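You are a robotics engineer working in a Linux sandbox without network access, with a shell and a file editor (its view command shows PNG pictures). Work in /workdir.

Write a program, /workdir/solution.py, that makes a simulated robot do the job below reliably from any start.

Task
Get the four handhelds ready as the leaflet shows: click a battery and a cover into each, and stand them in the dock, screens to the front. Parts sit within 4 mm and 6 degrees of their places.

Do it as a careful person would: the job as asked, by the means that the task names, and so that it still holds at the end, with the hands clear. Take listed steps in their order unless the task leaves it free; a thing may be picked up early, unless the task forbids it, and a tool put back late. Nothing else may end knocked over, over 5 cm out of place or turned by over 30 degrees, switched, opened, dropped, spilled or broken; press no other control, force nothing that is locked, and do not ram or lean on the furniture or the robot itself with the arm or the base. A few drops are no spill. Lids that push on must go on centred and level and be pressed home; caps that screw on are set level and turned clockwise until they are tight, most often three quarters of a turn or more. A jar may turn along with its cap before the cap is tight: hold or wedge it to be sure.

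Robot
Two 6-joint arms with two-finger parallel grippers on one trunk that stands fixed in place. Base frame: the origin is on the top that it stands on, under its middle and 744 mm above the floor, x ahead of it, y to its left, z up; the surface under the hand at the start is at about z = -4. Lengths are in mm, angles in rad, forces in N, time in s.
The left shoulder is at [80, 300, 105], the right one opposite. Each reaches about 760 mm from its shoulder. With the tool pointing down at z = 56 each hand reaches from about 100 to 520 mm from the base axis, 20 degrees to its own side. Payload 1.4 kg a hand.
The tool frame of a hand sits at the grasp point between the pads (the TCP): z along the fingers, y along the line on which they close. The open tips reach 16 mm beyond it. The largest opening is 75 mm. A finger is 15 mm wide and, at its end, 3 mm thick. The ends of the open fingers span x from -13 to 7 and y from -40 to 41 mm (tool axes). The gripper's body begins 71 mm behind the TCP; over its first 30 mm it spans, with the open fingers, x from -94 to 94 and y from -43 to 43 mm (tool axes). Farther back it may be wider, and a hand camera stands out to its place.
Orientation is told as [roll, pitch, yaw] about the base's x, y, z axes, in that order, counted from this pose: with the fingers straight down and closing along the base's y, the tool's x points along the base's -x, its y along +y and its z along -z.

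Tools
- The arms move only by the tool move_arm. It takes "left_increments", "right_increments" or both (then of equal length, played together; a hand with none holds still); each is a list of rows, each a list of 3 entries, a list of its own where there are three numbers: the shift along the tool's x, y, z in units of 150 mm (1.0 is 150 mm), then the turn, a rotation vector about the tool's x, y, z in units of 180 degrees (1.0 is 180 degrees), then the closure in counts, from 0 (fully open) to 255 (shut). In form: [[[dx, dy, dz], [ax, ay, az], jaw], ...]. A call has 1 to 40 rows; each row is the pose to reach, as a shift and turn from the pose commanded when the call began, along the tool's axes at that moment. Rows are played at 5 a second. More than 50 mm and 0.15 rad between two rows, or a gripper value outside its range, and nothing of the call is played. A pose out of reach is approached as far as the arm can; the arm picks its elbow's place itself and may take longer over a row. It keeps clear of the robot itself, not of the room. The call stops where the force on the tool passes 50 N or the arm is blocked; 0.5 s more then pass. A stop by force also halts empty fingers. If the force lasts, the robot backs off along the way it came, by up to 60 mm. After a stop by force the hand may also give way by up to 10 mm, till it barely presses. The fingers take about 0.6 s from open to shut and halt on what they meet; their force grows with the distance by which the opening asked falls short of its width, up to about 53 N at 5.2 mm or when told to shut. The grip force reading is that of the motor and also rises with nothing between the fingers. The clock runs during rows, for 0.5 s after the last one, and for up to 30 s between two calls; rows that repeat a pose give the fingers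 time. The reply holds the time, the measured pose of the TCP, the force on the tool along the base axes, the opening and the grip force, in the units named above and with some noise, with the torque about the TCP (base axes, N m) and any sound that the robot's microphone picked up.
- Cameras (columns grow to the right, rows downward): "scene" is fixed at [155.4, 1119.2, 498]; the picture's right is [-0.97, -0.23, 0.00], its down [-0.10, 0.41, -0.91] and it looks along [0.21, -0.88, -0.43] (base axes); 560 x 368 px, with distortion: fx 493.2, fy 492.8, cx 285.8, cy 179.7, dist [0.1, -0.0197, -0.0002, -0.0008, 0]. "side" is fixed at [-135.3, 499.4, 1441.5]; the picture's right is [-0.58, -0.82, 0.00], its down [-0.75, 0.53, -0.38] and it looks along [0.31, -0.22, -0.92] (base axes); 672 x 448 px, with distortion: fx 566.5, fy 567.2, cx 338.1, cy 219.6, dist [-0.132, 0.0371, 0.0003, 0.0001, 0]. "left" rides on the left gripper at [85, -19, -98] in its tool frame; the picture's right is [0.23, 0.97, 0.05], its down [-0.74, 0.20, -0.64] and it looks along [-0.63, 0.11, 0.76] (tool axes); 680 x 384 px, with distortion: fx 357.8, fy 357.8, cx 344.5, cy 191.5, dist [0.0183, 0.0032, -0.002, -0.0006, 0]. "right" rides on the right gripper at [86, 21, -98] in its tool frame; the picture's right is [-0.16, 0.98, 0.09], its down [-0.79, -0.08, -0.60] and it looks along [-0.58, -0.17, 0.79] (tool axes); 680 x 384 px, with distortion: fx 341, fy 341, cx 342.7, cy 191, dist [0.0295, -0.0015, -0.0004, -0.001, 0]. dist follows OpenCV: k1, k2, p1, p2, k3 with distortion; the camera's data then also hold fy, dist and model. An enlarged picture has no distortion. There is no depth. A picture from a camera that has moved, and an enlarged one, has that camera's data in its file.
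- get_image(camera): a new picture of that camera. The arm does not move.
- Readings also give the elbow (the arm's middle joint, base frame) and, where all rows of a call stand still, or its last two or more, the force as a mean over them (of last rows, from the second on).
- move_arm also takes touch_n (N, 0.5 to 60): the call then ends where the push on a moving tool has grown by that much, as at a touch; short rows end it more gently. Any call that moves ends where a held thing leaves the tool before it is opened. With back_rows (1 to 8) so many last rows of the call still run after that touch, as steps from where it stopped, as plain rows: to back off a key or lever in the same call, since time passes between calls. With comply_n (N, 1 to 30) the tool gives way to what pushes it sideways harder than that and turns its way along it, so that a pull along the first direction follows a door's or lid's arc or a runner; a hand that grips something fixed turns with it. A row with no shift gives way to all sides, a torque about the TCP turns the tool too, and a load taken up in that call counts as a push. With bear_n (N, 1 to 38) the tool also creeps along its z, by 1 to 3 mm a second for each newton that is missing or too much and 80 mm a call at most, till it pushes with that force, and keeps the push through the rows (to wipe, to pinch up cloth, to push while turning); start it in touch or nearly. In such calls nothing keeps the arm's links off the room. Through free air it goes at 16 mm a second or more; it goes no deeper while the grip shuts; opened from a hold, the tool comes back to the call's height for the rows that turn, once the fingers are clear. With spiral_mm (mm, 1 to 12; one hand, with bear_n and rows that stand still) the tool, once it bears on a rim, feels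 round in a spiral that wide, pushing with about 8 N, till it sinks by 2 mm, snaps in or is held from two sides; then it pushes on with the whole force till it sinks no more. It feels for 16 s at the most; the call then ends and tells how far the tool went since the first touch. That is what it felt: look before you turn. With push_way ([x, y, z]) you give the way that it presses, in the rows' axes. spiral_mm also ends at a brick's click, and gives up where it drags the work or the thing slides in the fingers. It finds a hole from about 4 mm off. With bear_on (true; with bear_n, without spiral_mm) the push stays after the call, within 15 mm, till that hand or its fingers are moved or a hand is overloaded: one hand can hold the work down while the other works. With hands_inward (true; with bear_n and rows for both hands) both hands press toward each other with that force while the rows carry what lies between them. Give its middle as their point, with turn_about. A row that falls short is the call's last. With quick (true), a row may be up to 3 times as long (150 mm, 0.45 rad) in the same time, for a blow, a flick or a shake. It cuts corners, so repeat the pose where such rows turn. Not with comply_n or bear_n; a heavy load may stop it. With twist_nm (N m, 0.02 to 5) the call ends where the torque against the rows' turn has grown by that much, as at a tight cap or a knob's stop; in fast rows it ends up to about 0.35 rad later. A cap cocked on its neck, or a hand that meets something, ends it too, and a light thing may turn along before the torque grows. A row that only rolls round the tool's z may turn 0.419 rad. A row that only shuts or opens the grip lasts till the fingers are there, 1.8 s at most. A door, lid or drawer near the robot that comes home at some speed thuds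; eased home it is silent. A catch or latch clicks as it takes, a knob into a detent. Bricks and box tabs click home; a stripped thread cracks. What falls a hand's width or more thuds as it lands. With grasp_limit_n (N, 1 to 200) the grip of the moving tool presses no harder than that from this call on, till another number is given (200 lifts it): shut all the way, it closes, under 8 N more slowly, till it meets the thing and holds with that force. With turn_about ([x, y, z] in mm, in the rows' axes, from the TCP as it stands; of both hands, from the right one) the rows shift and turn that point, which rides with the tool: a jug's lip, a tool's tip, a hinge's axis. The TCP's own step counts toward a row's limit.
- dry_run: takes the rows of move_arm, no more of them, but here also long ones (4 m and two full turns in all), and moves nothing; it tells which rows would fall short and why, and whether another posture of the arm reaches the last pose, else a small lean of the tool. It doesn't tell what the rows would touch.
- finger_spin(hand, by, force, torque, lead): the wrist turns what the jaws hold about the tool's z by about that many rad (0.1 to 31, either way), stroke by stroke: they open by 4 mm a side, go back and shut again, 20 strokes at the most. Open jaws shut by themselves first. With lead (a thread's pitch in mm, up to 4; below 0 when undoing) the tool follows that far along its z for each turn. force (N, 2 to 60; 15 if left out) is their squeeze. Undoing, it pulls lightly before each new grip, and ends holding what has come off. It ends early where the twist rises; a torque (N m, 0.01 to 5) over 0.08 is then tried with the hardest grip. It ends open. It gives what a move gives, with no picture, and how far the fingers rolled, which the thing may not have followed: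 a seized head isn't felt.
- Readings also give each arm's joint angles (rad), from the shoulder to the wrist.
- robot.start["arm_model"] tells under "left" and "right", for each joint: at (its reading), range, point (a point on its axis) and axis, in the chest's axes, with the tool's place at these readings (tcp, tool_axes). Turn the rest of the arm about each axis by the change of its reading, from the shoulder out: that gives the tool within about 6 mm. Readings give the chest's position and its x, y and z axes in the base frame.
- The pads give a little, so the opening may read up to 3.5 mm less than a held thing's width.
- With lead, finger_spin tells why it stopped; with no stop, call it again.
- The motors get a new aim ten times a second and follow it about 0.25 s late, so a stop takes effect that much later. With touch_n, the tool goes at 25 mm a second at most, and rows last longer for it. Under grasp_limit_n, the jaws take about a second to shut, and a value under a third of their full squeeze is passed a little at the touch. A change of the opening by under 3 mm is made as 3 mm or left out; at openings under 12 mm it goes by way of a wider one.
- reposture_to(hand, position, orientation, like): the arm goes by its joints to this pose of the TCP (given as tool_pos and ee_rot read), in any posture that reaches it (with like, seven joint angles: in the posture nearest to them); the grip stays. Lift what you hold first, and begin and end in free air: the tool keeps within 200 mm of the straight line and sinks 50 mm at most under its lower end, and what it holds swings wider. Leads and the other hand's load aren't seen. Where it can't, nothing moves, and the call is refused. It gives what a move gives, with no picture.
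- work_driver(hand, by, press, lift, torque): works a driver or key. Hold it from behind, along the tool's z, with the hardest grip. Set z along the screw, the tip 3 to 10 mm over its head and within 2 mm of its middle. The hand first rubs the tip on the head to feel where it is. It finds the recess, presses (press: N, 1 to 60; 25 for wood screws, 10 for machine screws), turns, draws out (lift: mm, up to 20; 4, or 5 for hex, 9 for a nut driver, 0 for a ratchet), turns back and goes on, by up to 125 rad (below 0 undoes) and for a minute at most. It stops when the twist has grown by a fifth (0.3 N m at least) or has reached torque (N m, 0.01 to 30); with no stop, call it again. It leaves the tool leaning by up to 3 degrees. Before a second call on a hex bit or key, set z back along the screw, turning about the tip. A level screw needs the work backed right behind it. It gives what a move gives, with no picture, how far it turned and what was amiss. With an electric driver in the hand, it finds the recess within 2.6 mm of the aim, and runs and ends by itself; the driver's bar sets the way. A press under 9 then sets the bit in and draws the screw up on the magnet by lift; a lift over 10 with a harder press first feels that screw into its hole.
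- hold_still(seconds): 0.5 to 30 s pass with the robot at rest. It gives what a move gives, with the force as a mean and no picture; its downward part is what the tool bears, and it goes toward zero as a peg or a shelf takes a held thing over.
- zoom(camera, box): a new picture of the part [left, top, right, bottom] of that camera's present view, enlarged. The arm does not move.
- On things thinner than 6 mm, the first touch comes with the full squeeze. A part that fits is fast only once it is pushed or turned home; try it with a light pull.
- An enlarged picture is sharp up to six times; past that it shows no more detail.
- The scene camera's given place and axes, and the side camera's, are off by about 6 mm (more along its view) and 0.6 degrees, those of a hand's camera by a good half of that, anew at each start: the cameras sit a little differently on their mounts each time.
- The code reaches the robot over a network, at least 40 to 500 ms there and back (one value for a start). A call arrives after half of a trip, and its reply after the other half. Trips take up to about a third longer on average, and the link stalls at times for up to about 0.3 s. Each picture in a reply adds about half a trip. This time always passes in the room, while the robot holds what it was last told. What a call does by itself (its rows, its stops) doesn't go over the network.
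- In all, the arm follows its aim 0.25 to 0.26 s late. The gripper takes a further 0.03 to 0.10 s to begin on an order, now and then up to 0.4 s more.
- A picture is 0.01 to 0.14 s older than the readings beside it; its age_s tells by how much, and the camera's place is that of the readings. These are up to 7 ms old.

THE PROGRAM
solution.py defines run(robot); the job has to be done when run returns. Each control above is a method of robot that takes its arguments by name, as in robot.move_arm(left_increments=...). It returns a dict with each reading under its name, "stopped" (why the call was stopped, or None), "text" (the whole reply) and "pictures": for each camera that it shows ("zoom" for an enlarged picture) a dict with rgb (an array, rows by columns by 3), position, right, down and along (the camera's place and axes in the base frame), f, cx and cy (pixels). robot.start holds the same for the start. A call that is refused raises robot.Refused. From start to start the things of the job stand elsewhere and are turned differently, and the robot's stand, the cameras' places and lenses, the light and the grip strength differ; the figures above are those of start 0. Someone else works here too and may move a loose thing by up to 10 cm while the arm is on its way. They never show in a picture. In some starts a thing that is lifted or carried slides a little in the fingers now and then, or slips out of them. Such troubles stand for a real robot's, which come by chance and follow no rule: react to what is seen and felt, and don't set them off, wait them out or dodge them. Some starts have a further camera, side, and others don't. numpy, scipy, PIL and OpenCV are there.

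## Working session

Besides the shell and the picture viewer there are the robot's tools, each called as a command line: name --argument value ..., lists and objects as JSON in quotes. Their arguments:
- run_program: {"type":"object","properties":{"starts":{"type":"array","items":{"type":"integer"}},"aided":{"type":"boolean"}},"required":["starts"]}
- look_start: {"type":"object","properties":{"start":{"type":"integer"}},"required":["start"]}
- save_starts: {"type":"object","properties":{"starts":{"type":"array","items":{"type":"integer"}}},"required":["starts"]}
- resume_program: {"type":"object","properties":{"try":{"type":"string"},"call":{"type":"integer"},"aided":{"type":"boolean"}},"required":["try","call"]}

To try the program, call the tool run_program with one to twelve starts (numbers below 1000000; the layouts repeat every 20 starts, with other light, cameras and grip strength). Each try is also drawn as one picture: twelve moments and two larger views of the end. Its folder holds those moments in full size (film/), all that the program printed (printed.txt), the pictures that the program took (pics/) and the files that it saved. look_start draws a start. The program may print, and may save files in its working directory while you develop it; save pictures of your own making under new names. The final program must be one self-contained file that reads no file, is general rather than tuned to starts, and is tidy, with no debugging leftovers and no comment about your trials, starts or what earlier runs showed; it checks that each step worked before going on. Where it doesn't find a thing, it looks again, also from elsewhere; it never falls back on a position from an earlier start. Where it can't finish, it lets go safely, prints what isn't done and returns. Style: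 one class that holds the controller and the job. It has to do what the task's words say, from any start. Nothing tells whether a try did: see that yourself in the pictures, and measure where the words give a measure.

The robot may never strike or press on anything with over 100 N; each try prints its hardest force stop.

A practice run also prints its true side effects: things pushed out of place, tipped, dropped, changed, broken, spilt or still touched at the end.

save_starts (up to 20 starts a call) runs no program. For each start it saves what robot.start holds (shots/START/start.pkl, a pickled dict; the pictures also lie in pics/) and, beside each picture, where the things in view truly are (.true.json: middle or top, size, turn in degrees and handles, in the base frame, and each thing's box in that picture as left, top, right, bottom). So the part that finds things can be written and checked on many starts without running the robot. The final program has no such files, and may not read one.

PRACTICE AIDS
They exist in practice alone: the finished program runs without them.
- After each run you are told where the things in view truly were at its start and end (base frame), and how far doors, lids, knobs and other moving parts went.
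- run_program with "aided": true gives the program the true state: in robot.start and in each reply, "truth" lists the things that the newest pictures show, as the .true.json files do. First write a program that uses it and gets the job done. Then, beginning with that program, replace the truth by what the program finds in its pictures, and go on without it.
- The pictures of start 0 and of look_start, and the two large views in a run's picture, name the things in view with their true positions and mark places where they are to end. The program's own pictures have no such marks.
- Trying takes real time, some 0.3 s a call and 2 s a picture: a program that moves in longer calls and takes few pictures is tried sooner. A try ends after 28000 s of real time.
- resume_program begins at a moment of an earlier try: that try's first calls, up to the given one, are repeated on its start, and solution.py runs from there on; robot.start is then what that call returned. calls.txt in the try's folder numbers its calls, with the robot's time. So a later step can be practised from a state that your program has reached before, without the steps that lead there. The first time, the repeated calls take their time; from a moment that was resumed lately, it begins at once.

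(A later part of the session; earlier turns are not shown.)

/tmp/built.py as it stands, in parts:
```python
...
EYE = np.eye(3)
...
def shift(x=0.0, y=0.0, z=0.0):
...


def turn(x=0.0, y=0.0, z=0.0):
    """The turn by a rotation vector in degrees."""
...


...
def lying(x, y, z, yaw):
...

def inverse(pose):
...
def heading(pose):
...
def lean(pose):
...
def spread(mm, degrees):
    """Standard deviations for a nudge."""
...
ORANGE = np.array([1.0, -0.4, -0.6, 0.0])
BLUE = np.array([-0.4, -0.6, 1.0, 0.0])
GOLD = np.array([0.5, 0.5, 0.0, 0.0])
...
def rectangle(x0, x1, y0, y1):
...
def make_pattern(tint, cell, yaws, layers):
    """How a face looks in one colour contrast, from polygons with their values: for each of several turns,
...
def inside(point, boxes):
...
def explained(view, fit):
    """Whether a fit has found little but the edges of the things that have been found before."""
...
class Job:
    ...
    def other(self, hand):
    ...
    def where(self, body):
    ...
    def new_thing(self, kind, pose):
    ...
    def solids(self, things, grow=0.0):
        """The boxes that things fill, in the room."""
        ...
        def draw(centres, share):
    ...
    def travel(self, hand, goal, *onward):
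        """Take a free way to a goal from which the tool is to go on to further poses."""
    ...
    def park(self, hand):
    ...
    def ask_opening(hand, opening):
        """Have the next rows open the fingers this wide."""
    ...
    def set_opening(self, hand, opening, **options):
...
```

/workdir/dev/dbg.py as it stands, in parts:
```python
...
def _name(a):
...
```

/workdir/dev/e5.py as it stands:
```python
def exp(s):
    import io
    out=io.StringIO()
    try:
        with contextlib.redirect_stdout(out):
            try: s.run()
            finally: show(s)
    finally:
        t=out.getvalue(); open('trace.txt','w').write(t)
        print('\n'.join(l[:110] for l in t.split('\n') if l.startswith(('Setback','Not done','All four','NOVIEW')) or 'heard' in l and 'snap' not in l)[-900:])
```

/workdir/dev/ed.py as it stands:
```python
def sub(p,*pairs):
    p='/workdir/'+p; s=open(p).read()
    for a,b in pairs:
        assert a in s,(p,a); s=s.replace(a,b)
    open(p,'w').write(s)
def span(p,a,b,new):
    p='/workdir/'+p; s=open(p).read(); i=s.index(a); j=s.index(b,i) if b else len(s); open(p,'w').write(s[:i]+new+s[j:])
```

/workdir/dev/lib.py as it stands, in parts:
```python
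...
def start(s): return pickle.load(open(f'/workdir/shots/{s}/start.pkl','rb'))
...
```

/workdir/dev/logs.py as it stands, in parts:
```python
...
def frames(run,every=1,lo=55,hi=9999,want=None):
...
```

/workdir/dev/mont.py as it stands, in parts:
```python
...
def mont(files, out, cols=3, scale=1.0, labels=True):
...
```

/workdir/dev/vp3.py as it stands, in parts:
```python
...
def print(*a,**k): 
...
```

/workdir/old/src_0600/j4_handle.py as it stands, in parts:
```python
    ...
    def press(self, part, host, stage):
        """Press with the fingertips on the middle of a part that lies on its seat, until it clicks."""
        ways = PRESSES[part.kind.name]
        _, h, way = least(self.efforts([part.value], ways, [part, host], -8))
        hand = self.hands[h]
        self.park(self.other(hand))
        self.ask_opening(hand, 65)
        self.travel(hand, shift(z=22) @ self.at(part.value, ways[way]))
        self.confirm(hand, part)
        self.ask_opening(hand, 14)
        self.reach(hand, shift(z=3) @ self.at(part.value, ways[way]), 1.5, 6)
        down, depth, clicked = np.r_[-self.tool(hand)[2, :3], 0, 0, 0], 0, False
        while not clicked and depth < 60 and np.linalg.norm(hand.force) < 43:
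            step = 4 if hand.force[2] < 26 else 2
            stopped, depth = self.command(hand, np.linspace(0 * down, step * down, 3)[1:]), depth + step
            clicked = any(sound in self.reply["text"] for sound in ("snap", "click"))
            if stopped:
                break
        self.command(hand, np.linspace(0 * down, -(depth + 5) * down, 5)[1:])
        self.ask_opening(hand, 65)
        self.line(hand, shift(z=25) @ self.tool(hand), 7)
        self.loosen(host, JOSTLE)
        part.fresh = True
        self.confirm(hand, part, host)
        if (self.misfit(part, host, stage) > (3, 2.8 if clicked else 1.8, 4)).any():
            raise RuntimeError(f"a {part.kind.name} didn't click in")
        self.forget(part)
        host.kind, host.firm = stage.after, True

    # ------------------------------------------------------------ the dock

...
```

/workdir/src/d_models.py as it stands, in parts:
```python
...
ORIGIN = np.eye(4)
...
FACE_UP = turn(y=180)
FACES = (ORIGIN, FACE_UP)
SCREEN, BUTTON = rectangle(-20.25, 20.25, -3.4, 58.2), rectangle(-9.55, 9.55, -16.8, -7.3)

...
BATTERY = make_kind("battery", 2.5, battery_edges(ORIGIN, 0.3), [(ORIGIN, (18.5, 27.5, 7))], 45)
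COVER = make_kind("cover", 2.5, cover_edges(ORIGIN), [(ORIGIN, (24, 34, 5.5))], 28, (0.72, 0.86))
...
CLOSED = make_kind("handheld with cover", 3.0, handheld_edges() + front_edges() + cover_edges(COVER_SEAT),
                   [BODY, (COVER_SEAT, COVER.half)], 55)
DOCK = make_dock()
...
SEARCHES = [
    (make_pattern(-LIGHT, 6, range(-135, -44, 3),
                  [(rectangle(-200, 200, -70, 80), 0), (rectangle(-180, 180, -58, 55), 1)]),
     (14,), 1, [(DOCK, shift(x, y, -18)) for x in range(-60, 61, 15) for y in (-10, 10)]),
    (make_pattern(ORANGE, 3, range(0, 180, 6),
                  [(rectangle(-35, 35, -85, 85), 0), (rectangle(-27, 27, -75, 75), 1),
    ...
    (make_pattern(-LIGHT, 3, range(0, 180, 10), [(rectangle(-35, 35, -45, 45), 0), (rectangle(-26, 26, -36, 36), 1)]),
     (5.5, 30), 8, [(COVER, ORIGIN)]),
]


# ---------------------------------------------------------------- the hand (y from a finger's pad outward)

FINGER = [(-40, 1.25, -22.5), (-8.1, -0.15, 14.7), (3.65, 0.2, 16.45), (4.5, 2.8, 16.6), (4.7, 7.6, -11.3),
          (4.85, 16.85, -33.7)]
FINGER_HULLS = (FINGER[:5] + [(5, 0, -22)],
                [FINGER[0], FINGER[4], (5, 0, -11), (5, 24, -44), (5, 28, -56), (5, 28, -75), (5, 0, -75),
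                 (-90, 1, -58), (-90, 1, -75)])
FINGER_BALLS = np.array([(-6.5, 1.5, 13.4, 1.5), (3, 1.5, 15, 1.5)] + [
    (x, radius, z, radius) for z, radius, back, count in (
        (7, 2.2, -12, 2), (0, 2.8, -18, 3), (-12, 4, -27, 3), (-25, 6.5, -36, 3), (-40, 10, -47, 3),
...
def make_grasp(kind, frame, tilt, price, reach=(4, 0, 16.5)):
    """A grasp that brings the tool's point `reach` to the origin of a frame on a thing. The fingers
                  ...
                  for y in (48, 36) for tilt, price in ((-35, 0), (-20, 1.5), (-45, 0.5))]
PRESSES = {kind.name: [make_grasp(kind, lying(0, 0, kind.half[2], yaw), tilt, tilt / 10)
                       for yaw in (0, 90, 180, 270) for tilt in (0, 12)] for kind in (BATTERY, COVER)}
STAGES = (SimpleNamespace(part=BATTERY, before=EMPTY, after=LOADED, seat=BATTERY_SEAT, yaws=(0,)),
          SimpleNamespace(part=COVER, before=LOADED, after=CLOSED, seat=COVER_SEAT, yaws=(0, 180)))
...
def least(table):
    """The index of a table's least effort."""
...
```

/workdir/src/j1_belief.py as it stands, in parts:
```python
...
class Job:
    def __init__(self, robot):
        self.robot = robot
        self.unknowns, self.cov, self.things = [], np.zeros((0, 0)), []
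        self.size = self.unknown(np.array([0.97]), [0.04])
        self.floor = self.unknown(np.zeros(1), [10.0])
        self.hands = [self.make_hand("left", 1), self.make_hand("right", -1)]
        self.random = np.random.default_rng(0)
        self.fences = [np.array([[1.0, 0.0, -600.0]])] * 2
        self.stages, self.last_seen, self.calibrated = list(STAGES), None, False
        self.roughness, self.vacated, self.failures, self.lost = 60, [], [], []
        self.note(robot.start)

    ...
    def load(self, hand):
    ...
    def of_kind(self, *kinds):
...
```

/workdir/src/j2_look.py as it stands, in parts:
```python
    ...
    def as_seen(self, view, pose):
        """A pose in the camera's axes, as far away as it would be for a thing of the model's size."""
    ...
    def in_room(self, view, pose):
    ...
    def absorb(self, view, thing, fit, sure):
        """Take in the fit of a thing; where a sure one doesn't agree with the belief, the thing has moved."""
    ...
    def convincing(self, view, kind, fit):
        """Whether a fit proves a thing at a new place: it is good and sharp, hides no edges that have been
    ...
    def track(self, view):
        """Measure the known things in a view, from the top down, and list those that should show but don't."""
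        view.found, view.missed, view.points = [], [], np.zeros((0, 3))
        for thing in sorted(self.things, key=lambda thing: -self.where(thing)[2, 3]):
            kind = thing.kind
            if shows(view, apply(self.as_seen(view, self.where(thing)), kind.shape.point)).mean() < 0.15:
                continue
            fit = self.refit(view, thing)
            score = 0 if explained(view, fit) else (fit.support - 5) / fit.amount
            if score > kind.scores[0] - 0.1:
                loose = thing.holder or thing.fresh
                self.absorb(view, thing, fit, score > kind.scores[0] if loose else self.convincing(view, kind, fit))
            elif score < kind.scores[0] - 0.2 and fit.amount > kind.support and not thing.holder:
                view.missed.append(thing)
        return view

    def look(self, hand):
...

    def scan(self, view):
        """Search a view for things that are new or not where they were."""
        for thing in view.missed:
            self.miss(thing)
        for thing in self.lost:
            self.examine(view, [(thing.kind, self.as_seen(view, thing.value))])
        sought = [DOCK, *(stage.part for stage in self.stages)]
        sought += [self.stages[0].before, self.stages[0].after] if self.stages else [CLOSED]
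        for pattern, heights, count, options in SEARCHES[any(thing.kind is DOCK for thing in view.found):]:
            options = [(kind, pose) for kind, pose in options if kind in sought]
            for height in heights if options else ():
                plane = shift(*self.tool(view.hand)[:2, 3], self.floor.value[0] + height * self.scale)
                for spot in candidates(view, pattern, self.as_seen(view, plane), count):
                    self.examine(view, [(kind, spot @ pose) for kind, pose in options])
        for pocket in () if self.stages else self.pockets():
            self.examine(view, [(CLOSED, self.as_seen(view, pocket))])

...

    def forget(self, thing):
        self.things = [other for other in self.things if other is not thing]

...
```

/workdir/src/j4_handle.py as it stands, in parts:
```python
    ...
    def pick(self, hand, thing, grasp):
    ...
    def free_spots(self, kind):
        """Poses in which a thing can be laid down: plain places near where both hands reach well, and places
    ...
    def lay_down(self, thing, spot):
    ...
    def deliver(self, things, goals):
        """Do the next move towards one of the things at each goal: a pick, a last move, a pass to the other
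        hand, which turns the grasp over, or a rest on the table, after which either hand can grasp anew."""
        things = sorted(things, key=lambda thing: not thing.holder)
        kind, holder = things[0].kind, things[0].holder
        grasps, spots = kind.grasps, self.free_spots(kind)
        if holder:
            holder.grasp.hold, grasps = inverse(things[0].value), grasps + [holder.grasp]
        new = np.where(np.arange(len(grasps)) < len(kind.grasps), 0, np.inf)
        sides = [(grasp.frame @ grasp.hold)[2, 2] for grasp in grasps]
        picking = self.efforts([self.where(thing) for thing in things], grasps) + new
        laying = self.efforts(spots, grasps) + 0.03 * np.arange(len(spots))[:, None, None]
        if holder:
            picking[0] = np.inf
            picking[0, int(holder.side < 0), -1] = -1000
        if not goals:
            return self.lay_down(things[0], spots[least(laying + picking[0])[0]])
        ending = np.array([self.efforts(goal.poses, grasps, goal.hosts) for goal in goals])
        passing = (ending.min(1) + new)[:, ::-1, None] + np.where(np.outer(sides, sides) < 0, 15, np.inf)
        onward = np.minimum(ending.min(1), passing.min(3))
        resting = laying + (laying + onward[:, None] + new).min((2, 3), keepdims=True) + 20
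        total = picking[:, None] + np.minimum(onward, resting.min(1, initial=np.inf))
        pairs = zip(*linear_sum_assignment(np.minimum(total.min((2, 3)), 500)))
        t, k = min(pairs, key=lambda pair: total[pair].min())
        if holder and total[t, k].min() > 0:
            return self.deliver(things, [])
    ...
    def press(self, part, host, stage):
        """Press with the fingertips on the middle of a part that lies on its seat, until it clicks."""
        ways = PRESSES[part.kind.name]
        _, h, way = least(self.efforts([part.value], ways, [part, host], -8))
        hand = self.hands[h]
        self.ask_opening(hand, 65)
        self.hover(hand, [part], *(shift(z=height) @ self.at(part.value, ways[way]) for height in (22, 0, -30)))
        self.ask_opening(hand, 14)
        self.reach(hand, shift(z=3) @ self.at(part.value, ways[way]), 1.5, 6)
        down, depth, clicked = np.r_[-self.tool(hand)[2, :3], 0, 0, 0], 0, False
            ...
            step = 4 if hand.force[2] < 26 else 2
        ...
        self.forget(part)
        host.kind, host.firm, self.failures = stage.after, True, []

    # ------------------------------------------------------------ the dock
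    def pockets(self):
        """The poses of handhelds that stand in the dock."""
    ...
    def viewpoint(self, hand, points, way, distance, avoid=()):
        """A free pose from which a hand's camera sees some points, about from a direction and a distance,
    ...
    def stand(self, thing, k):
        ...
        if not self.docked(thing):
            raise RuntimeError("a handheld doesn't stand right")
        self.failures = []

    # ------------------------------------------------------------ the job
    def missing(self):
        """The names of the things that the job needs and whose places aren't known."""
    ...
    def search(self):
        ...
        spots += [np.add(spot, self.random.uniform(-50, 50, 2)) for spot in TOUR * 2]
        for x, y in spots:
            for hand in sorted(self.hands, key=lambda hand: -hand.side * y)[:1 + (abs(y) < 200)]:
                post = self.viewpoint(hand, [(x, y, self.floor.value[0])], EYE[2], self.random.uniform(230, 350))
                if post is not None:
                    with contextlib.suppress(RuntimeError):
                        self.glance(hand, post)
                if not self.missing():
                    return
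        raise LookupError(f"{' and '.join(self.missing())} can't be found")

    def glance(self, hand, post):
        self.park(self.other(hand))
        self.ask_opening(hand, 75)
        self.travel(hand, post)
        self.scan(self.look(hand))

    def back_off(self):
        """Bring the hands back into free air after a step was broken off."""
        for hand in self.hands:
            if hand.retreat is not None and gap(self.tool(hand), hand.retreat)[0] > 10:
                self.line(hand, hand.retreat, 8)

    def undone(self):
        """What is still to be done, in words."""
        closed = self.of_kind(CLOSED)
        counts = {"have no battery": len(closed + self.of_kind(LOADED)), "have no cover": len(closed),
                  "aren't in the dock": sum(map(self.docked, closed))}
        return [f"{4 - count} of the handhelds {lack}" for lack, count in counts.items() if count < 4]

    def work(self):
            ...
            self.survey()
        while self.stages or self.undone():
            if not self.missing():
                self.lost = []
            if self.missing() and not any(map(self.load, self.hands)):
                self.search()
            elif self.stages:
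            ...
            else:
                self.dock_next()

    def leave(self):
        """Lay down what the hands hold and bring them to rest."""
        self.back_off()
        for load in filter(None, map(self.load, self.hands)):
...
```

View /workdir/dev/m1.png

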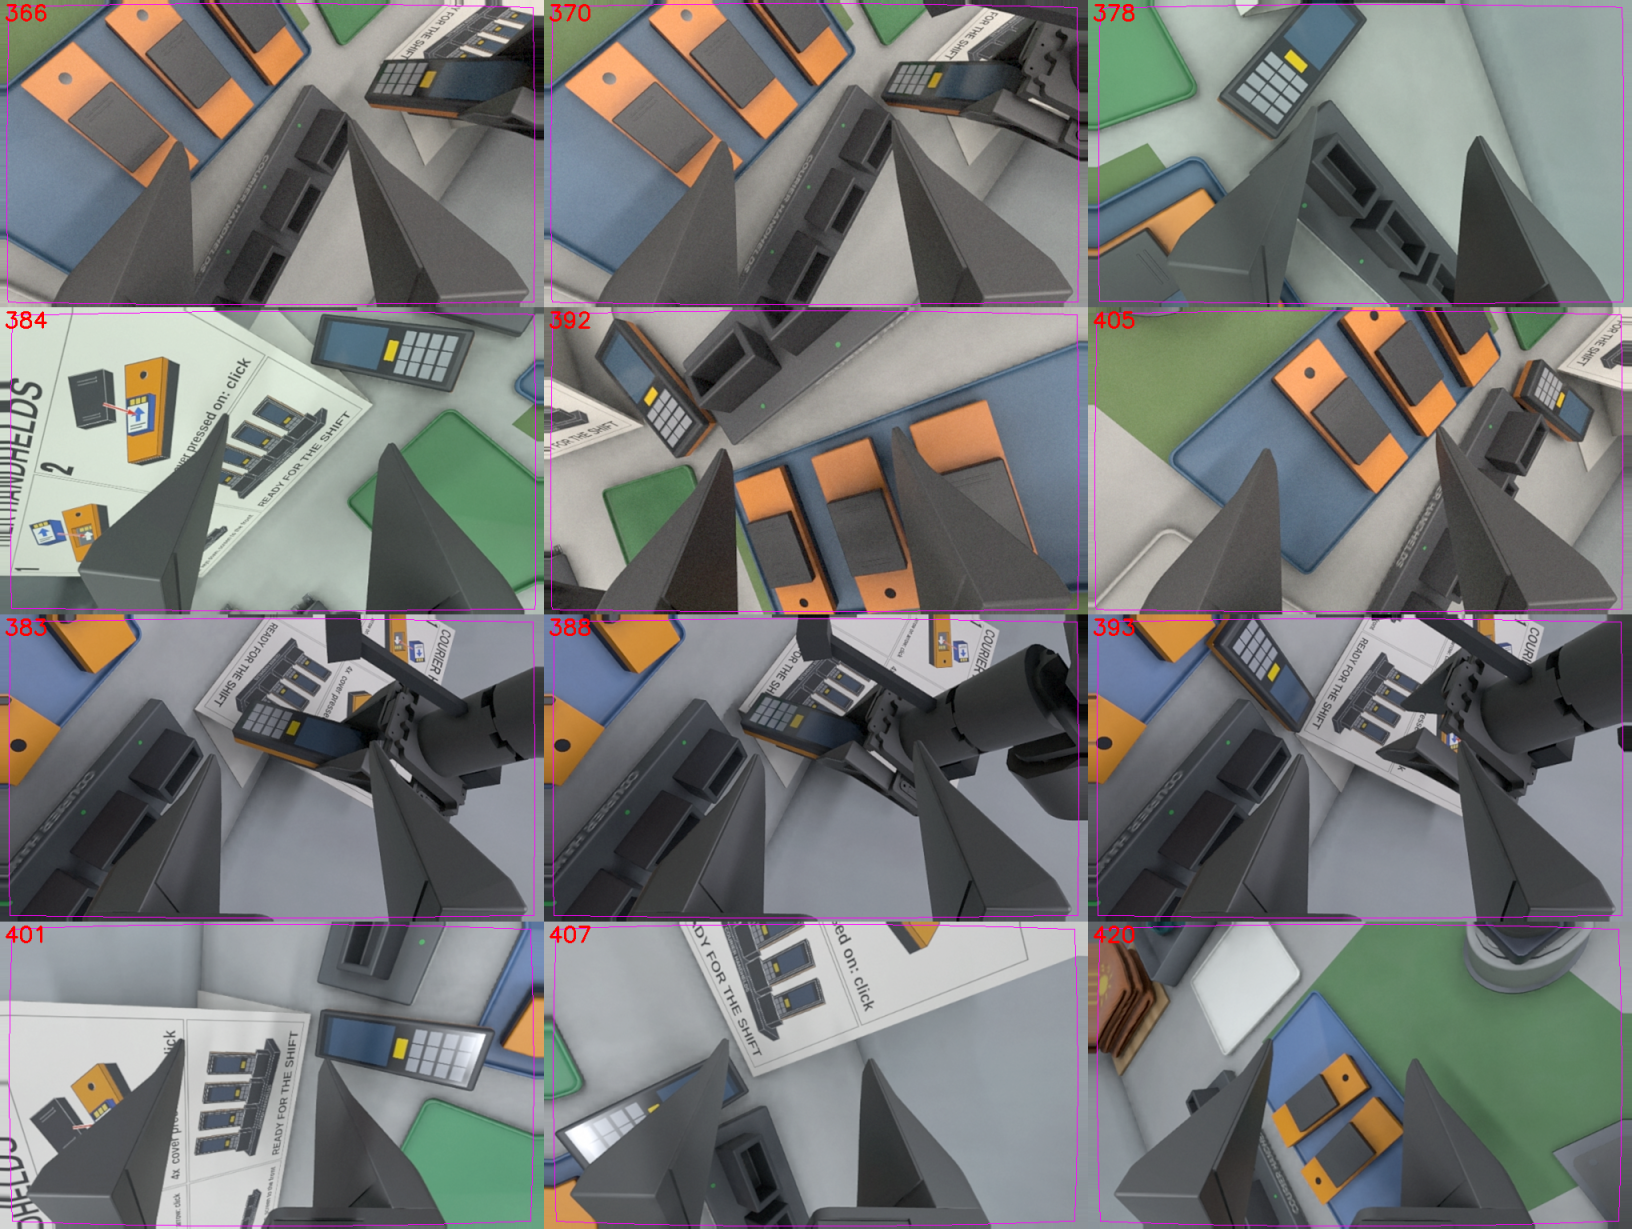

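```bash
cd /workdir && grep -l "slipped" runs/*/trace.txt runs/*/printed.txt 2>/dev/null; for f in $(grep -l "slipped" runs/*/trace.txt); do grep -B4 -A4 "slipped" $f | cut -c1-150; done; for f in runs/02[35]*/trace.txt; do echo -n "$(basename $(dirname $f)):$(grep -c slid $f) "; done
```

```text
runs/023_start45/trace.txt
runs/025_start56/trace.txt
runs/014_start3/printed.txt
runs/015_start3/printed.txt
runs/023_start45/printed.txt
runs/025_start56/printed.txt
#446 t586 STAND coveH[377, 87, 153] 2
#463 t608 PICK R coveH[309, 29, 11] g(-90,0,y5)
#475 t623 HAND_OVER coveH[309, 29, 54] [328, -110, 177, 8] g(90,-35,y36)
   #477 r F [ 0.5 -0.8 -0.2] z 126.5 op 0.0 stopped in row 10 (right hand): the held thing left the tool; the commanded pose is now the measured one
Setback: a handheld with cover slipped out of the fingers.
#477 t627 SEARCH
   #485 discover coveH[331, -30, 11] lean 0 score 0.99
#485 t647 PICK R coveH[331, -30, 11] g(90,0,y-5)
#498 t667 HAND_OVER coveH[330, -31, 55] [342, -124, 151, 0] g(90,-45,y36)
#353 t395 HAND_OVER coveH[272, 6, 55] [396, -26, 213, 19] g(90,-35,y36)
#370 t416 STAND coveH[396, -26, 199] 0
#387 t435 PICK L coveH[274, 255, 12] g(90,0,y-5)
   #397 l F [-0.3 -0.2 -2.5] z 70.2 op 5.0 stopped in row 4 (left hand): the held thing left the tool; the commanded pose is now the measured one
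Setback: a handheld with cover slipped out of the fingers.
#397 t448 SEARCH
   #400 discover coveH[277, 255, 12] lean 0 score 1.00
#400 t453 PICK R coveH[266, 98, 11] g(-90,0,y5)
   #413 r F [-4.8 -7.9 -3.9] z 72.0 op 51.0
023_start41:1 023_start45:3 023_start49:1 023_start51:7 023_start53:4 023_start54:1 023_start56:8 023_start57:7 023_start58:0 023_start59:2 025_start56:5 025_start59:3 025_start60:3 025_start61:5 025_start62:1 025_start63:4 025_start64:6 025_start65:1 025_start66:2 025_start67:1 025_start68:2 025_start69:0 
```

```bash
cd /workdir/dev && export OMP_NUM_THREADS=1 OPENBLAS_NUM_THREADS=1 && python - <<'E'
from ed import *
sub('src/d_models.py',
('''     (5.5, 30), 8, [(COVER, ORIGIN)]),
]
''','''     (5.5, 30), 8, [(COVER, ORIGIN)]),
]
# The same for things that have fallen on another face.
FALLEN = [
    (make_pattern(GOLD, 3, range(0, 360, 8),
                  [(rectangle(-27, 27, -75, 75), 0), (SCREEN, 0.15), (BUTTON, 1), (rectangle(-20, 20, -65, -20), 0.8)]),
     (33, 55), 3, [(CLOSED, shift(z=-11) @ FACE_UP)]),
    (make_pattern(ORANGE, 3, range(0, 180, 4), [(rectangle(-15, 15, -85, 85), 0), (rectangle(-5, 5, -75, 75), 1)]),
     (54,), 3, [(CLOSED, lying(0, 0, -27, yaw) @ side @ shift(z=-6.5)) for side in SIDES for yaw in (0, 180)]),
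    (make_pattern(BLUE, 2, range(0, 180, 10), [(rectangle(-14, 14, -35, 35), 0), (rectangle(-7, 7, -27, 27), 1)]),
     (37,), 3, [(BATTERY, lying(0, 0, -18.5, yaw) @ side) for side in SIDES for yaw in (0, 180)]),
]
'''),
('FACES = (ORIGIN, FACE_UP)\n','FACES, SIDES = (ORIGIN, FACE_UP), (turn(y=90), turn(y=-90))\n'))
sub('src/j2_look.py',
('''    def scan(self, view):
        """Search a view for things that are new or not where they were."""''','''    def scan(self, view, fallen=False):
        """Search a view for things that are new or not where they were, or also for those that may have fallen."""'''),
('''        for pattern, heights, count, options in SEARCHES[any(thing.kind is DOCK for thing in view.found):]:
''','''        searches = SEARCHES[any(thing.kind is DOCK for thing in view.found):] + (FALLEN if fallen else [])
        for pattern, heights, count, options in searches:
'''))
sub('src/j4_handle.py',('self.scan(self.look(hand))','self.scan(self.look(hand), True)'))
E
cat > sc.py <<'E'
# sc.py run lo hi nstages: scan logged search pictures
from logs import *
ims=[]
for i,job,v in frames(sys.argv[1],1,int(sys.argv[2]),int(sys.argv[3])):
    job.stages=list(STAGES)[2-int(sys.argv[4]):]; job.track(v); k=len(v.found); F=[]; cv=job.convincing
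    def c(view,kind,fit):
        r=cv(view,kind,fit)
        if fit.score>.6: P=job.in_room(view,fit.pose); F.append(('+' if r else '-')+kind.name[0]+kind.name[-5:]+' %.2f/%.0f %s ln%.0f sd%.1f'%(fit.score,fit.support,P[:3,3].round().astype(int).tolist(),lean(P),(np.sqrt(np.diag(fit.noise))/spread(1,1)).max()))
        return r
    job.convincing=c; t0=time.time(); job.scan(v,True); print(i,'%.1fs'%(time.time()-t0),*sorted(F)[:3])
    o=draw(v,[(t.kind.shape,job.as_seen(v,t.value)) for t in v.found[k:]],1); cv2.putText(o,str(i),(5,25),0,.9,(0,0,255),2); ims.append(o)
mont(ims[:9],'m1.png',3,0.8)
E
python sc.py 025_start66 373 420 0; python sc.py 025_start69 393 420 0; python sc.py 023_start59 200 240 2
```

```text
373 1.2s +hcover 0.93/140 [398, 287, 25] ln179 sd1.1
393 1.0s +hcover 0.98/178 [425, 261, 19] ln179 sd0.7
200 1.4s +bttery 0.88/115 [278, 34, 18] ln90 sd0.5 -ccover 0.97/24 [278, -72, 11] ln2 sd12.0Traceback (most recent call last):
  File "/workdir/dev/sc.py", line 10, in <module>
    job.convincing=c; t0=time.time(); job.scan(v,True); print(i,'%.1fs'%(time.time()-t0),*sorted(F)[:3])
                                      ~~~~~~~~^^^^^^^^
  File "/tmp/built.py", line 948, in scan
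    self.examine(view, [(thing.kind, self.as_seen(view, thing.value))])
    ~~~~~~~~~~~~^^^^^^^^^^^^^^^^^^^^^^^^^^^^^^^^^^^^^^^^^^^^^^^^^^^^^^^
  File "/tmp/built.py", line 968, in examine
    if not explained(view, fit) and self.convincing(view, kind, fit):
                                    ~~~~~~~~~~~~~~~^^^^^^^^^^^^^^^^^
  File "/workdir/dev/sc.py", line 7, in c
    r=cv(view,kind,fit)
  File "/workdir/dev/sc.py", line 7, in c
    r=cv(view,kind,fit)
  File "/workdir/dev/sc.py", line 7, in c
    r=cv(view,kind,fit)
  [Previous line repeated 994 more times]
RecursionError: maximum recursion depth exceeded
Traceback (most recent call last):
  File "/workdir/dev/sc.py", line 10, in <module>
    job.convincing=c; t0=time.time(); job.scan(v,True); print(i,'%.1fs'%(time.time()-t0),*sorted(F)[:3])
                                      ~~~~~~~~^^^^^^^^
  File "/tmp/built.py", line 948, in scan
    self.examine(view, [(thing.kind, self.as_seen(view, thing.value))])
    ~~~~~~~~~~~~^^^^^^^^^^^^^^^^^^^^^^^^^^^^^^^^^^^^^^^^^^^^^^^^^^^^^^^
  File "/tmp/built.py", line 968, in examine
    if not explained(view, fit) and self.convincing(view, kind, fit):
                                    ~~~~~~~~~~~~~~~^^^^^^^^^^^^^^^^^
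  File "/workdir/dev/sc.py", line 7, in c
    r=cv(view,kind,fit)
  File "/workdir/dev/sc.py", line 7, in c
    r=cv(view,kind,fit)
  File "/workdir/dev/sc.py", line 7, in c
    r=cv(view,kind,fit)
RecursionError: maximum recursion depth exceeded
Traceback (most recent call last):
  File "/workdir/dev/sc.py", line 10, in <module>
    job.convincing=c; t0=time.time(); job.scan(v,True); print(i,'%.1fs'%(time.time()-t0),*sorted(F)[:3])
                                      ~~~~~~~~^^^^^^^^
  File "/tmp/built.py", line 948, in scan
    self.examine(view, [(thing.kind, self.as_seen(view, thing.value))])
    ~~~~~~~~~~~~^^^^^^^^^^^^^^^^^^^^^^^^^^^^^^^^^^^^^^^^^^^^^^^^^^^^^^^
  File "/tmp/built.py", line 968, in examine
    if not explained(view, fit) and self.convincing(view, kind, fit):
                                    ~~~~~~~~~~~~~~~^^^^^^^^^^^^^^^^^
  File "/workdir/dev/sc.py", line 7, in c
    r=cv(view,kind,fit)
  File "/workdir/dev/sc.py", line 7, in c
    r=cv(view,kind,fit)
  File "/workdir/dev/sc.py", line 7, in c
    r=cv(view,kind,fit)
RecursionError: maximum recursion depth exceeded
```

```bash
cd /workdir/dev && export OMP_NUM_THREADS=1 OPENBLAS_NUM_THREADS=1 && grep -n "FALLEN" ../src/*.py | cut -c1-120; sed -i 's/cv=job.convincing/cv=lambda *a:Job.convincing(job,*a)/' sc.py; python sc.py 025_start66 373 420 0; python sc.py 025_start69 393 420 0; python sc.py 023_start59 200 240 2
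```

```text
../src/d_models.py:119:FALLEN = [
../src/j2_look.py:141:        searches = SEARCHES[any(thing.kind is DOCK for thing in view.found):] + (FALLEN if fallen 
373 1.1s +hcover 0.93/140 [398, 287, 25] ln179 sd1.1
378 0.5s +hcover 0.97/183 [395, 287, 25] ln179 sd0.7
381 0.6s -hcover 0.77/139 [398, 287, 23] ln179 sd1.2
384 0.8s -hcover 0.76/153 [399, 288, 23] ln179 sd1.0
387 2.0s +hcover 0.88/115 [398, 286, 25] ln178 sd1.4
392 1.2s +hcover 0.92/189 [398, 287, 25] ln179 sd0.6
397 1.5s
402 2.1s +hcover 0.94/157 [398, 286, 26] ln179 sd0.6
405 2.2s +hcover 0.88/124 [399, 288, 23] ln179 sd1.8 -hcover 0.80/32 [196, 29, 20] ln1 sd1.2
410 0.6s
415 0.9s
420 0.9s
393 0.9s +hcover 0.98/178 [425, 261, 19] ln179 sd0.7
398 0.9s
401 0.9s +hcover 0.90/181 [424, 260, 19] ln178 sd0.4
404 0.9s +hcover 0.93/178 [424, 260, 19] ln178 sd0.8
407 0.7s
410 1.0s
415 1.0s
420 1.4s
200 1.4s +bttery 0.88/115 [278, 34, 18] ln90 sd0.5 -ccover 0.97/24 [278, -72, 11] ln2 sd12.0
203 1.5s -bttery 0.63/74 [280, 83, 19] ln5 sd5.7 -bttery 0.94/21 [276, 27, 16] ln96 sd4.6 -ccover 0.70/6 [474, 129, 29] ln0 sd6.8
208 1.3s -bttery 1.00/20 [277, 35, 19] ln90 sd7.6 -httery 0.62/56 [280, 82, 8] ln5 sd6.1
213 1.5s -bttery 0.87/10 [252, 196, 18] ln88 sd9.7 -bttery 0.87/18 [275, 26, 17] ln93 sd5.6 -ccover 0.63/7 [346, 112, 6] ln1 sd12.0
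218 1.3s -bttery 0.62/13 [182, -32, 15] ln90 sd11.2 -bttery 1.00/15 [283, 91, 10] ln90 sd6.7 -bttery 1.00/16 [278, 34, 18] ln90 sd6.4
223 1.6s -bttery 0.62/79 [280, 83, 19] ln4 sd4.8 -bttery 0.64/13 [229, 172, 18] ln90 sd9.8 -bttery 0.95/24 [276, 25, 12] ln92 sd4.5
228 1.5s -bttery 0.63/72 [280, 82, 19] ln4 sd5.8 -bttery 1.00/21 [277, 34, 19] ln89 sd7.1 -ccover 0.72/7 [346, 107, 4] ln1 sd11.4
233 1.4s -bttery 0.79/8 [257, 188, 16] ln90 sd9.7 -bttery 1.00/19 [279, 34, 16] ln93 sd6.7 -ccover 0.65/10 [444, 143, 20] ln2 sd7.9
238 1.6s -bttery 0.62/9 [314, 102, 19] ln90 sd7.4 -bttery 0.77/16 [171, -58, 19] ln90 sd9.2 -ccover 0.61/26 [-33, -26, -2] ln10 sd3.2
```

View /workdir/dev/m1.png

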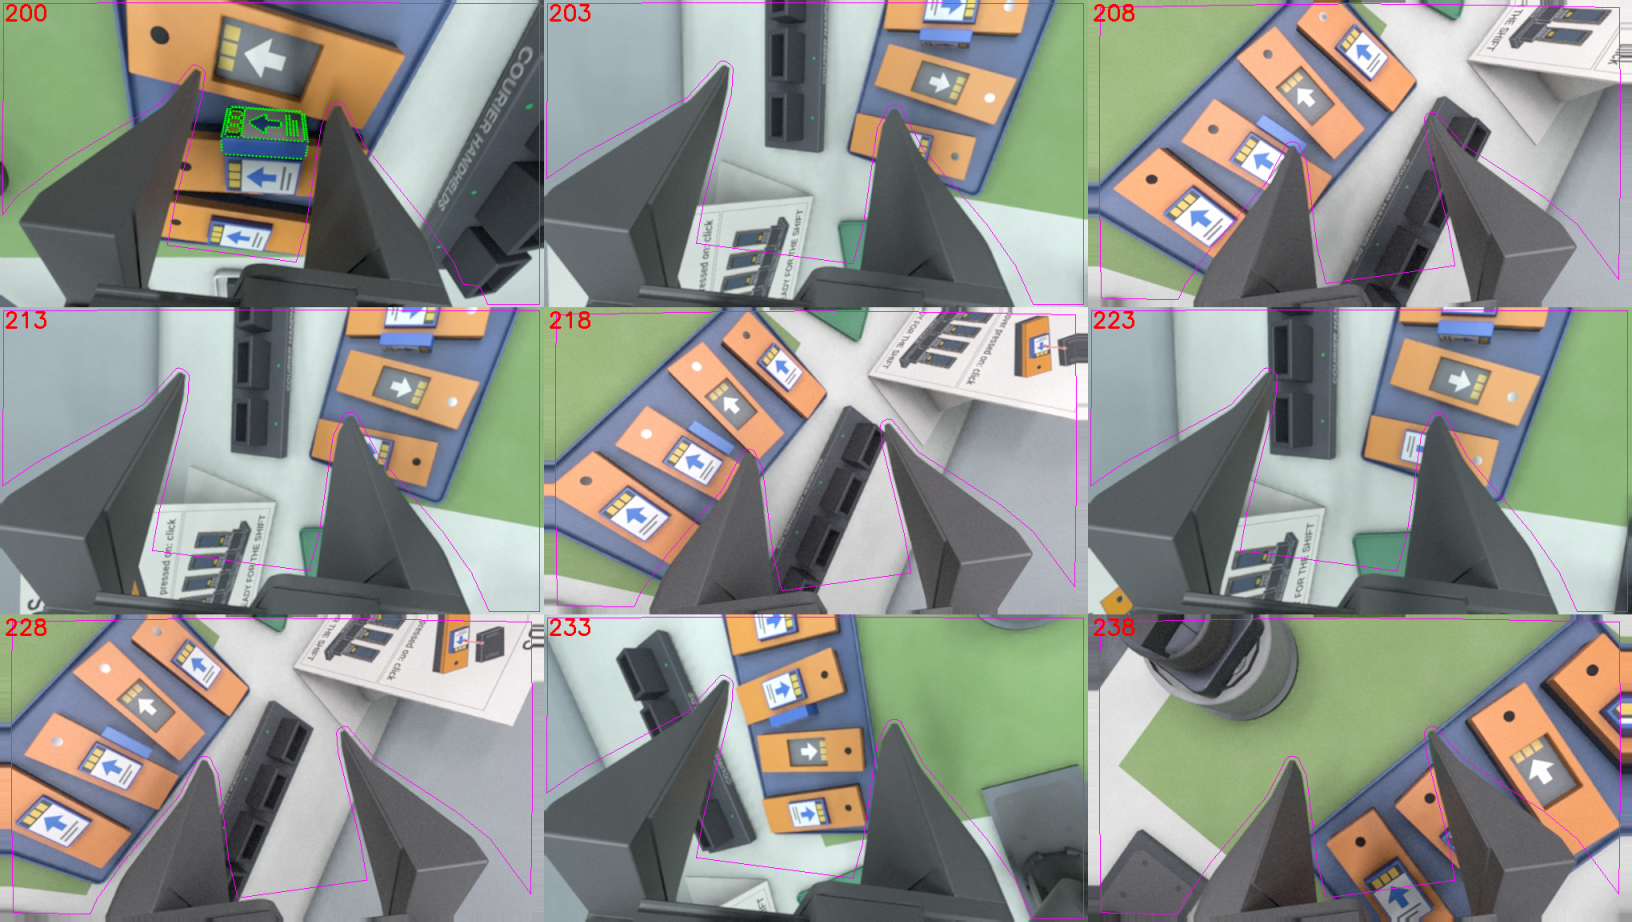

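```bash
cd /workdir/dev && export OMP_NUM_THREADS=1 OPENBLAS_NUM_THREADS=1 && python - <<'E'
from ed import *
sub('src/d_models.py',
('''for side in SIDES for yaw in (0, 180)]),
]
''','''for side in SIDES for yaw in (0, 180)]),
    (make_pattern(BLUE, 2, range(0, 180, 10), [(rectangle(-26, 26, -35, 35), 0), (rectangle(-18, 18, -27, 27), 1)]),
     (14, 38), 3, [(BATTERY, shift(z=-7) @ face) for face in (*FACES, turn(z=180))]),
]
'''),
('''PRESSES = {''','''BATTERY.side_grasps = [make_grasp(BATTERY, side @ lying(0, 0, 4, yaw) @ shift(-5), tilt, 0)
                       for side in SIDES for yaw in (0, 90, 180, 270) for tilt in (0, -20, 20)]
CLOSED.side_grasps = [make_grasp(CLOSED, side @ lying(0, y, 12, yaw) @ shift(-5), tilt, abs(tilt) / 15 + (y < 0))
                      for side in SIDES for yaw in (90, 270) for y in (52, -52) for tilt in (0, 20)]
COVER.side_grasps = []
PRESSES = {'''))
sub('src/j2_look.py',
('''        view.found, view.missed, view.points = [], [], np.zeros((0, 3))''','''        view.found, view.missed, view.hunches, view.points = [], [], [], np.zeros((0, 3))'''))
span('src/j2_look.py','''        if not explained(view, fit) and self.convincing''','''    def forget''',
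'''        if explained(view, fit):
            return
        if self.convincing(view, kind, fit):
            thing = self.new_thing(kind, self.in_room(view, fit.pose))
            for old in self.things:
                if not old.holder and old not in view.found and (
                        old.kind is DOCK if kind is DOCK else inside(old.value[:3, 3], self.solids([thing], 3))):
                    self.forget(old)
            self.things.append(thing)
            self.absorb(view, thing, fit, True)
        elif fit.score > 0.7 and fit.support > 14:
            view.hunches.append(fit)

''')
span('src/j4_handle.py','''        for x, y in spots:
            for hand in sorted''','''    def back_off''',
'''        for x, y in spots:
            for hand in sorted(self.hands, key=lambda hand: -hand.side * y)[:1 + (abs(y) < 200)]:
                with contextlib.suppress(RuntimeError):
                    view = self.glance(hand, shift(x, y, self.floor.value[0]), self.random.uniform(230, 350))
                    if view.hunches and self.missing():
                        self.glance(hand, self.in_room(view, max(view.hunches, key=merit).pose), 170)
                if not self.missing():
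                    return
        raise LookupError(f"{' and '.join(self.missing())} can't be found")

    def glance(self, hand, place, distance):
        """Search the view of a place, taken from above it and somewhat towards its z."""
        way = EYE[2] + 0.7 * place[:3, 2] + 0.3 * self.random.normal(size=3)
        post = self.viewpoint(hand, [place[:3, 3]], way / np.linalg.norm(way), distance)
        if post is None:
            raise RuntimeError("there is no free view")
        self.park(self.other(hand))
        self.ask_opening(hand, 75)
        self.travel(hand, post)
        view = self.look(hand)
        self.scan(view, True)
        return view

''')
sub('src/j4_handle.py',
('''        hand, which turns the grasp over, or a rest on the table, after which either hand can grasp anew."""''',
'''        hand, which turns the grasp over, or a rest on the table, after which either hand can grasp anew.
        A thing that has fallen on its side is first let go aslant on the table, so that it comes to lie flat."""'''),
('''        grasps, spots = kind.grasps, self.free_spots(kind)
        if holder:
            holder.grasp.hold, grasps = inverse(things[0].value), grasps + [holder.grasp]
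        new = np.where(np.arange(len(grasps)) < len(kind.grasps), 0, np.inf)
''','''        grasps, spots = kind.grasps, self.free_spots(kind)
        fallen = [thing for thing in things if thing.holder is holder and abs(thing.value[2, 0]) > 0.75]
        if fallen:
            things, goals, grasps, lift = fallen, [], kind.side_grasps, shift(z=kind.half @ (0.7, 0, -0.3))
            spots = [lift @ spot @ turn(y=slant) for spot in spots if lean(spot) < 90 for slant in (45, -45)]
        new = np.zeros(len(grasps))
        if holder:
            holder.grasp.hold, grasps, new = inverse(things[0].value), grasps + [holder.grasp], np.append(new, np.inf)
'''),
('''            return self.lay_down(things[0], spots[least(laying + picking[0])[0]])
''','''            spot, h, g = least(laying + picking[0])
            return self.lay_down(things[0], spots[spot]) if holder else self.pick(self.hands[h], things[0], grasps[g])
'''))
E
cat sim.py
```

```text
# planner only: ideal arms, no pictures
from lib import *
exec(open('/workdir/dev/dbg.py').read())
import io,contextlib
EXTRA=json.load(open('/workdir/dev/leaf.json')) if os.path.exists('/workdir/dev/leaf.json') else {}
class Ideal:
    class Refused(Exception): pass
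    def __init__(s,n):
        s.start=start(n%40); s.log=[]; s.r={k:v for k,v in s.start.items() if k!='pictures'}; s.r['text']='heard: snap'; s.r['stopped']=None; s.least=999; s.T=truth(n)
        s.leaf=([t for t in s.T if t['name']=='leaflet']+[EXTRA.get(str(n%20))])[0]
    def move_arm(s,**kw):
        s.log.append(0); s.r=dict(s.r)
        for h in s.job.hands:
            rows=kw.get(h.name+'_increments')
            if not rows: continue
            T0=Job.reading(s.r,h); prev=T0; assert len(rows)<=40
            for row in rows:
                T=T0@nudge(np.r_[np.array(row[0])*150,np.array(row[1])*np.pi]); g=gap(prev,T); assert g[0]<50 and g[1]<8.5,g; prev=T
                if s.leaf:
                    B=s.job.balls(h,joints_of(h.arm,inverse(h.arm.foot)@T),h.opening,s.job.load(h)); L=s.leaf; a,b,c=L['size']; P=np.abs(apply(inverse(lying(*L['centre'][:2],L['centre'][2]-c/2,L['yaw'])),B[:,:3]))
                    e=np.c_[P[:,0]-a/2,(P[:,1]*c+P[:,2]*b/2-b*c/2)/math.hypot(c,b/2),P[:,2]-c]; d=(np.linalg.norm(np.maximum(e,0),axis=1)+np.minimum(e.max(1),0)-B[:,3]).min()
                    if d<s.least: s.least=d; s.when=len(s.log)
            s.r[h.name+'_tool_pos']=T[:3,3]; s.r[h.name+'_ee_rot']=Rotation.from_matrix((T@DOWN)[:3,:3]).as_euler('xyz'); s.r['clock']+=len(rows)/5+.8
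            s.r[h.name+'_opening']=75-row[2]/3.4 if row[2]<255 else h.want
        return s.r
    def hold_still(s,**k): return s.r
    def dry_run(s,**k): assert len(list(k.values())[0])<=40; return dict(text='')
class SJ(Job):
    def survey(s):
        for h in s.hands:
            for p in SURVEY: s.travel(h,s.posed(h,p))
        T=s.robot.T; s.size.value[0]=[t['size'][0]/360 for t in T if 'dock' in t['name']][0]; rng=np.random.default_rng(s.n)
        for t in T:
            k={'handheld':EMPTY,'battery':BATTERY,'battery cover':COVER,'charging dock':DOCK}.get(t['name'])
            if k: s.things.append(s.new_thing(k,tpose(t)@turn(z=rng.uniform(0,360) if s.n>=20 and k is BATTERY else 180*rng.integers(2) if s.n>=20 and k is EMPTY else 0)))
            if k is EMPTY: s.floor.value[0]=t['foot_top_z'][0]
        for h in s.hands:
            h.bias.value=np.radians(rng.normal(0,1,6)*[0,.3,.3,2,1.5,2]); h.base.value=h.base.value@shift(np.degrees(h.bias.value[3])*3.9)@turn(y=-1)
        s.fences = [s.outline((*HANDHELDS, BATTERY, COVER), 420), s.outline((*HANDHELDS, COVER, DOCK), 200)]
        R=np.full((2*int(CHART_HALF[1]/3)+1,2*int(CHART_HALF[0]/3)+1),5,np.float32)
        for k in (EMPTY,BATTERY,COVER,DOCK):
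            P=np.concatenate([apply(f,LATTICE*(h+14))[:,:2] for f,h in s.solids(s.of_kind(k))]); C=cv2.boxPoints(cv2.minAreaRect(((P-CHART_MIDDLE)/3+np.array(R.shape[::-1])//2).astype(np.float32))); cv2.fillConvexPoly(R,C.astype(np.int32),60)
        s.roughness=R; s.calibrated=True
        for h in s.hands: s.park(h)
    def look(s,h): return SimpleNamespace(found=list(s.things),missed=[],hand=h)
    def scan(s,*a,**k): pass
    def grip(s,h,t,g): h.want=g.width*s.scale; Job.grip(s,h,t,g)
    def release(s,h,t):
        Job.release(s,h,t)
        if t.kind is not CLOSED and t.value[2,3]>s.floor.value[0]+15: t.value=shift(z=-4.5)@t.value
        if t.kind is CLOSED and t.value[2,3]>60: t.value=t.value@shift(y=4)
def one(n,verbose=False):
    r=Ideal(n); job=r.job=SJ(r); job.n=n; out=io.StringIO(); t0=time.time(); res='ok'
    with contextlib.redirect_stdout(out):
        try: job.run()
        except Exception as e:
            import traceback; res=repr(e); traceback.print_exc(file=out)
    txt='\n'.join(l for l in out.getvalue().split('\n') if not l.startswith('   '))
    if verbose: print(txt)
    print(n,res,'docked',sum(map(job.docked,job.of_kind(CLOSED))),'calls',len(r.log),'t %.0f cpu %.0f'%(r.r['clock'],time.time()-t0),'relays',txt.count('LAY_DOWN batt['),txt.count('LAY_DOWN cove['),txt.count('LAY_DOWN coveH'),'blind',txt.count('NOVIEW'),'overs',txt.count('HAND_OVER'),'setbacks',txt.count('etback'),'leaf %.0f'%r.least,getattr(r,'when',''),flush=True)
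    return job
if __name__=='__main__':
    for n in sys.argv[1:]: one(int(n),len(sys.argv)==2)
```

```bash
cd /workdir/dev && export OMP_NUM_THREADS=1 OPENBLAS_NUM_THREADS=1 && python - <<'E'
from ed import *
span('src/j4_handle.py','''        closed = self.of_kind(CLOSED)
        counts =''','''        return [f"{4 - count}''',
'''        counts = {f"lack their {stage.part.name}": len(self.of_kind(stage.after, CLOSED)) for stage in self.stages}
        counts["aren't in the dock"] = sum(map(self.docked, self.of_kind(CLOSED)))
''')
sub('src/j4_handle.py',
('''        while self.stages or self.undone():
            if not self.missing():''','''        while self.stages or self.undone():
            self.moves += 1
            if self.moves % 12 == 0:
                raise RuntimeError("the last moves have led nowhere")
            if not self.missing():'''),
('''                self.dock_next()

''','''                self.dock_next()
                if not self.undone():
                    self.glance(self.hands[0], self.pockets()[1] @ FACE_UP, 300)  # a last look at the full dock

'''),
('''        host.kind, host.firm, self.failures = stage.after, True, []
''','''        host.kind, host.firm = stage.after, True
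        self.failures, self.moves = [], 0
'''),
('''            raise RuntimeError("a handheld doesn't stand right")
        self.failures = []
''','''            raise RuntimeError("a handheld doesn't stand right")
        self.failures, self.moves = [], 0
'''))
sub('src/j1_belief.py',('''        self.roughness, self.vacated, self.failures, self.lost = 60, [], [], []
''','''        self.roughness, self.vacated, self.lost = 60, [], []
        self.failures, self.moves = [], 0  # since the job last got ahead
'''))
sub('dev/sim.py',('missed=[],hand=h)','missed=[],hunches=[],hand=h)'),
('''        if t.kind is CLOSED and t.value[2,3]>60''','''        if 20<lean(t.value)<70: t.value=lying(*t.value[:2,3],s.floor.value[0]+t.kind.half[2],heading(t.value))
        if t.kind is CLOSED and t.value[2,3]>60'''),
('''        for h in s.hands: s.park(h)
''','''        for h in s.hands: s.park(h)
        if s.n>=80:
            b=s.of_kind(BATTERY); b[0].value=b[0].value@shift(z=11.5)@SIDES[0]; b[1].value=b[1].value@FACE_UP
    def dock_next(s):
        if s.n>=80 and not hasattr(s,'fell'):
            s.fell=1; b=s.of_kind(CLOSED); b[0].value=b[0].value@shift(z=16)@SIDES[0]; b[2].value=b[2].value@shift(z=11)@FACE_UP
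        Job.dock_next(s)
'''))
E
cat > e7.py <<'E'
_follow=Job.follow; DROPS={}; RNG=[]
def follow(s,h,poses):
    t=s.load(h)
    if not RNG: RNG.append(np.random.default_rng(int(abs(s.robot.start['pictures']['left']['rgb'].astype(int).sum()))))
    r=RNG[0]
    if t and h.retreat is None and len(poses)>3 and DROPS.get(t.kind.name,0)<(3 if t.kind is CLOSED else 1) and r.random()<(.4 if t.kind is CLOSED else .3):
        DROPS[t.kind.name]=DROPS.get(t.kind.name,0)+1
        _follow(s,h,poses[:r.integers(1,len(poses))]); P=s.where(t); print(f'Setback INJECT #{len(s.robot.log)}',_name(t),'lean %.0f'%lean(P))
        s.set_opening(h,h.opening+7); s.set_opening(h,0)
    _follow(s,h,poses)
Job.follow=follow
E
cat e5.py >> e7.py; sed -i "s/if l.startswith(('Setback'/if 'slipped' not in l and l.startswith(('Setback'/" e7.py
(python sim.py 80 81 82 > /tmp/a.txt 2>&1 & python sim.py 83 84 3 > /tmp/b.txt 2>&1; wait); cat /tmp/a.txt /tmp/b.txt | cut -c1-200
```

```text
80 ok docked 3 calls 248 t 534 cpu 35 relays 1 1 1 blind 0 overs 4 setbacks 20 leaf 999 
81 ok docked 0 calls 164 t 336 cpu 26 relays 1 0 0 blind 0 overs 1 setbacks 20 leaf 999 
82 ok docked 3 calls 248 t 530 cpu 44 relays 1 1 1 blind 0 overs 4 setbacks 20 leaf 999 
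83 ok docked 0 calls 174 t 357 cpu 26 relays 1 1 0 blind 0 overs 1 setbacks 20 leaf 40 1
84 ok docked 4 calls 254 t 539 cpu 30 relays 1 0 1 blind 0 overs 4 setbacks 0 leaf 103 66
3 ok docked 4 calls 243 t 538 cpu 28 relays 0 1 0 blind 0 overs 4 setbacks 0 leaf 38 73
```

```bash
cd /workdir/dev && export OMP_NUM_THREADS=1 OPENBLAS_NUM_THREADS=1 && (python sim.py 80 > /tmp/a.txt 2>&1 & python sim.py 81 > /tmp/b.txt 2>&1; wait); for f in /tmp/a.txt /tmp/b.txt; do grep -v "INSERT\|PRESS\|cove\[" $f | uniq | tail -n +7 | cut -c1-120| head -24; done
```

```text
#82 t166 HAND_OVER batt[256, 322, 55] [234, -4, 244, 1] g(180,0,y0)
#173 t353 PICK L coveH[278, 182, 27] g(90,20,y47)
#178 t362 LAY_DOWN coveH[278, 182, 75] [130, 0, 23, 180]
#183 t372 PICK R coveH[263, -76, 11] g(-90,0,y5)
#189 t385 HAND_OVER coveH[263, -76, 59] [336, -88, 213, 13] g(90,-35,y36)
#197 t406 STAND coveH[336, -88, 213] 0
#204 t423 PICK L coveH[276, 92, 11] g(90,0,y-5)
#210 t436 HAND_OVER coveH[276, 92, 59] [276, 84, 173, -175] g(90,-35,y36)
#218 t457 STAND coveH[276, 83, 173] 3
#225 t473 PICK R coveH[130, 0, 11] g(-90,0,y5)
#231 t486 HAND_OVER coveH[130, 0, 59] [297, -98, 279, 94] g(90,-35,y36)
#239 t509 STAND coveH[297, -98, 279] 1
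Setback: neither hand reaches.
Setback: the last moves have led nowhere.
Setback: neither hand reaches.
Not done: 1 of the handhelds aren't in the dock.

80 ok docked 3 calls 248 t 534 cpu 31 relays 1 1 1 blind 0 overs 4 setbacks 20 leaf 999 
#80 t161 HAND_OVER batt[254, 386, 53] [195, -32, 262, -3] g(0,10,y0)
Setback: neither hand reaches.
Setback: the last moves have led nowhere.
Setback: neither hand reaches.
Not done: 4 of the handhelds aren't in the dock.

81 ok docked 0 calls 164 t 336 cpu 23 relays 1 0 0 blind 0 overs 1 setbacks 20 leaf 999 
```

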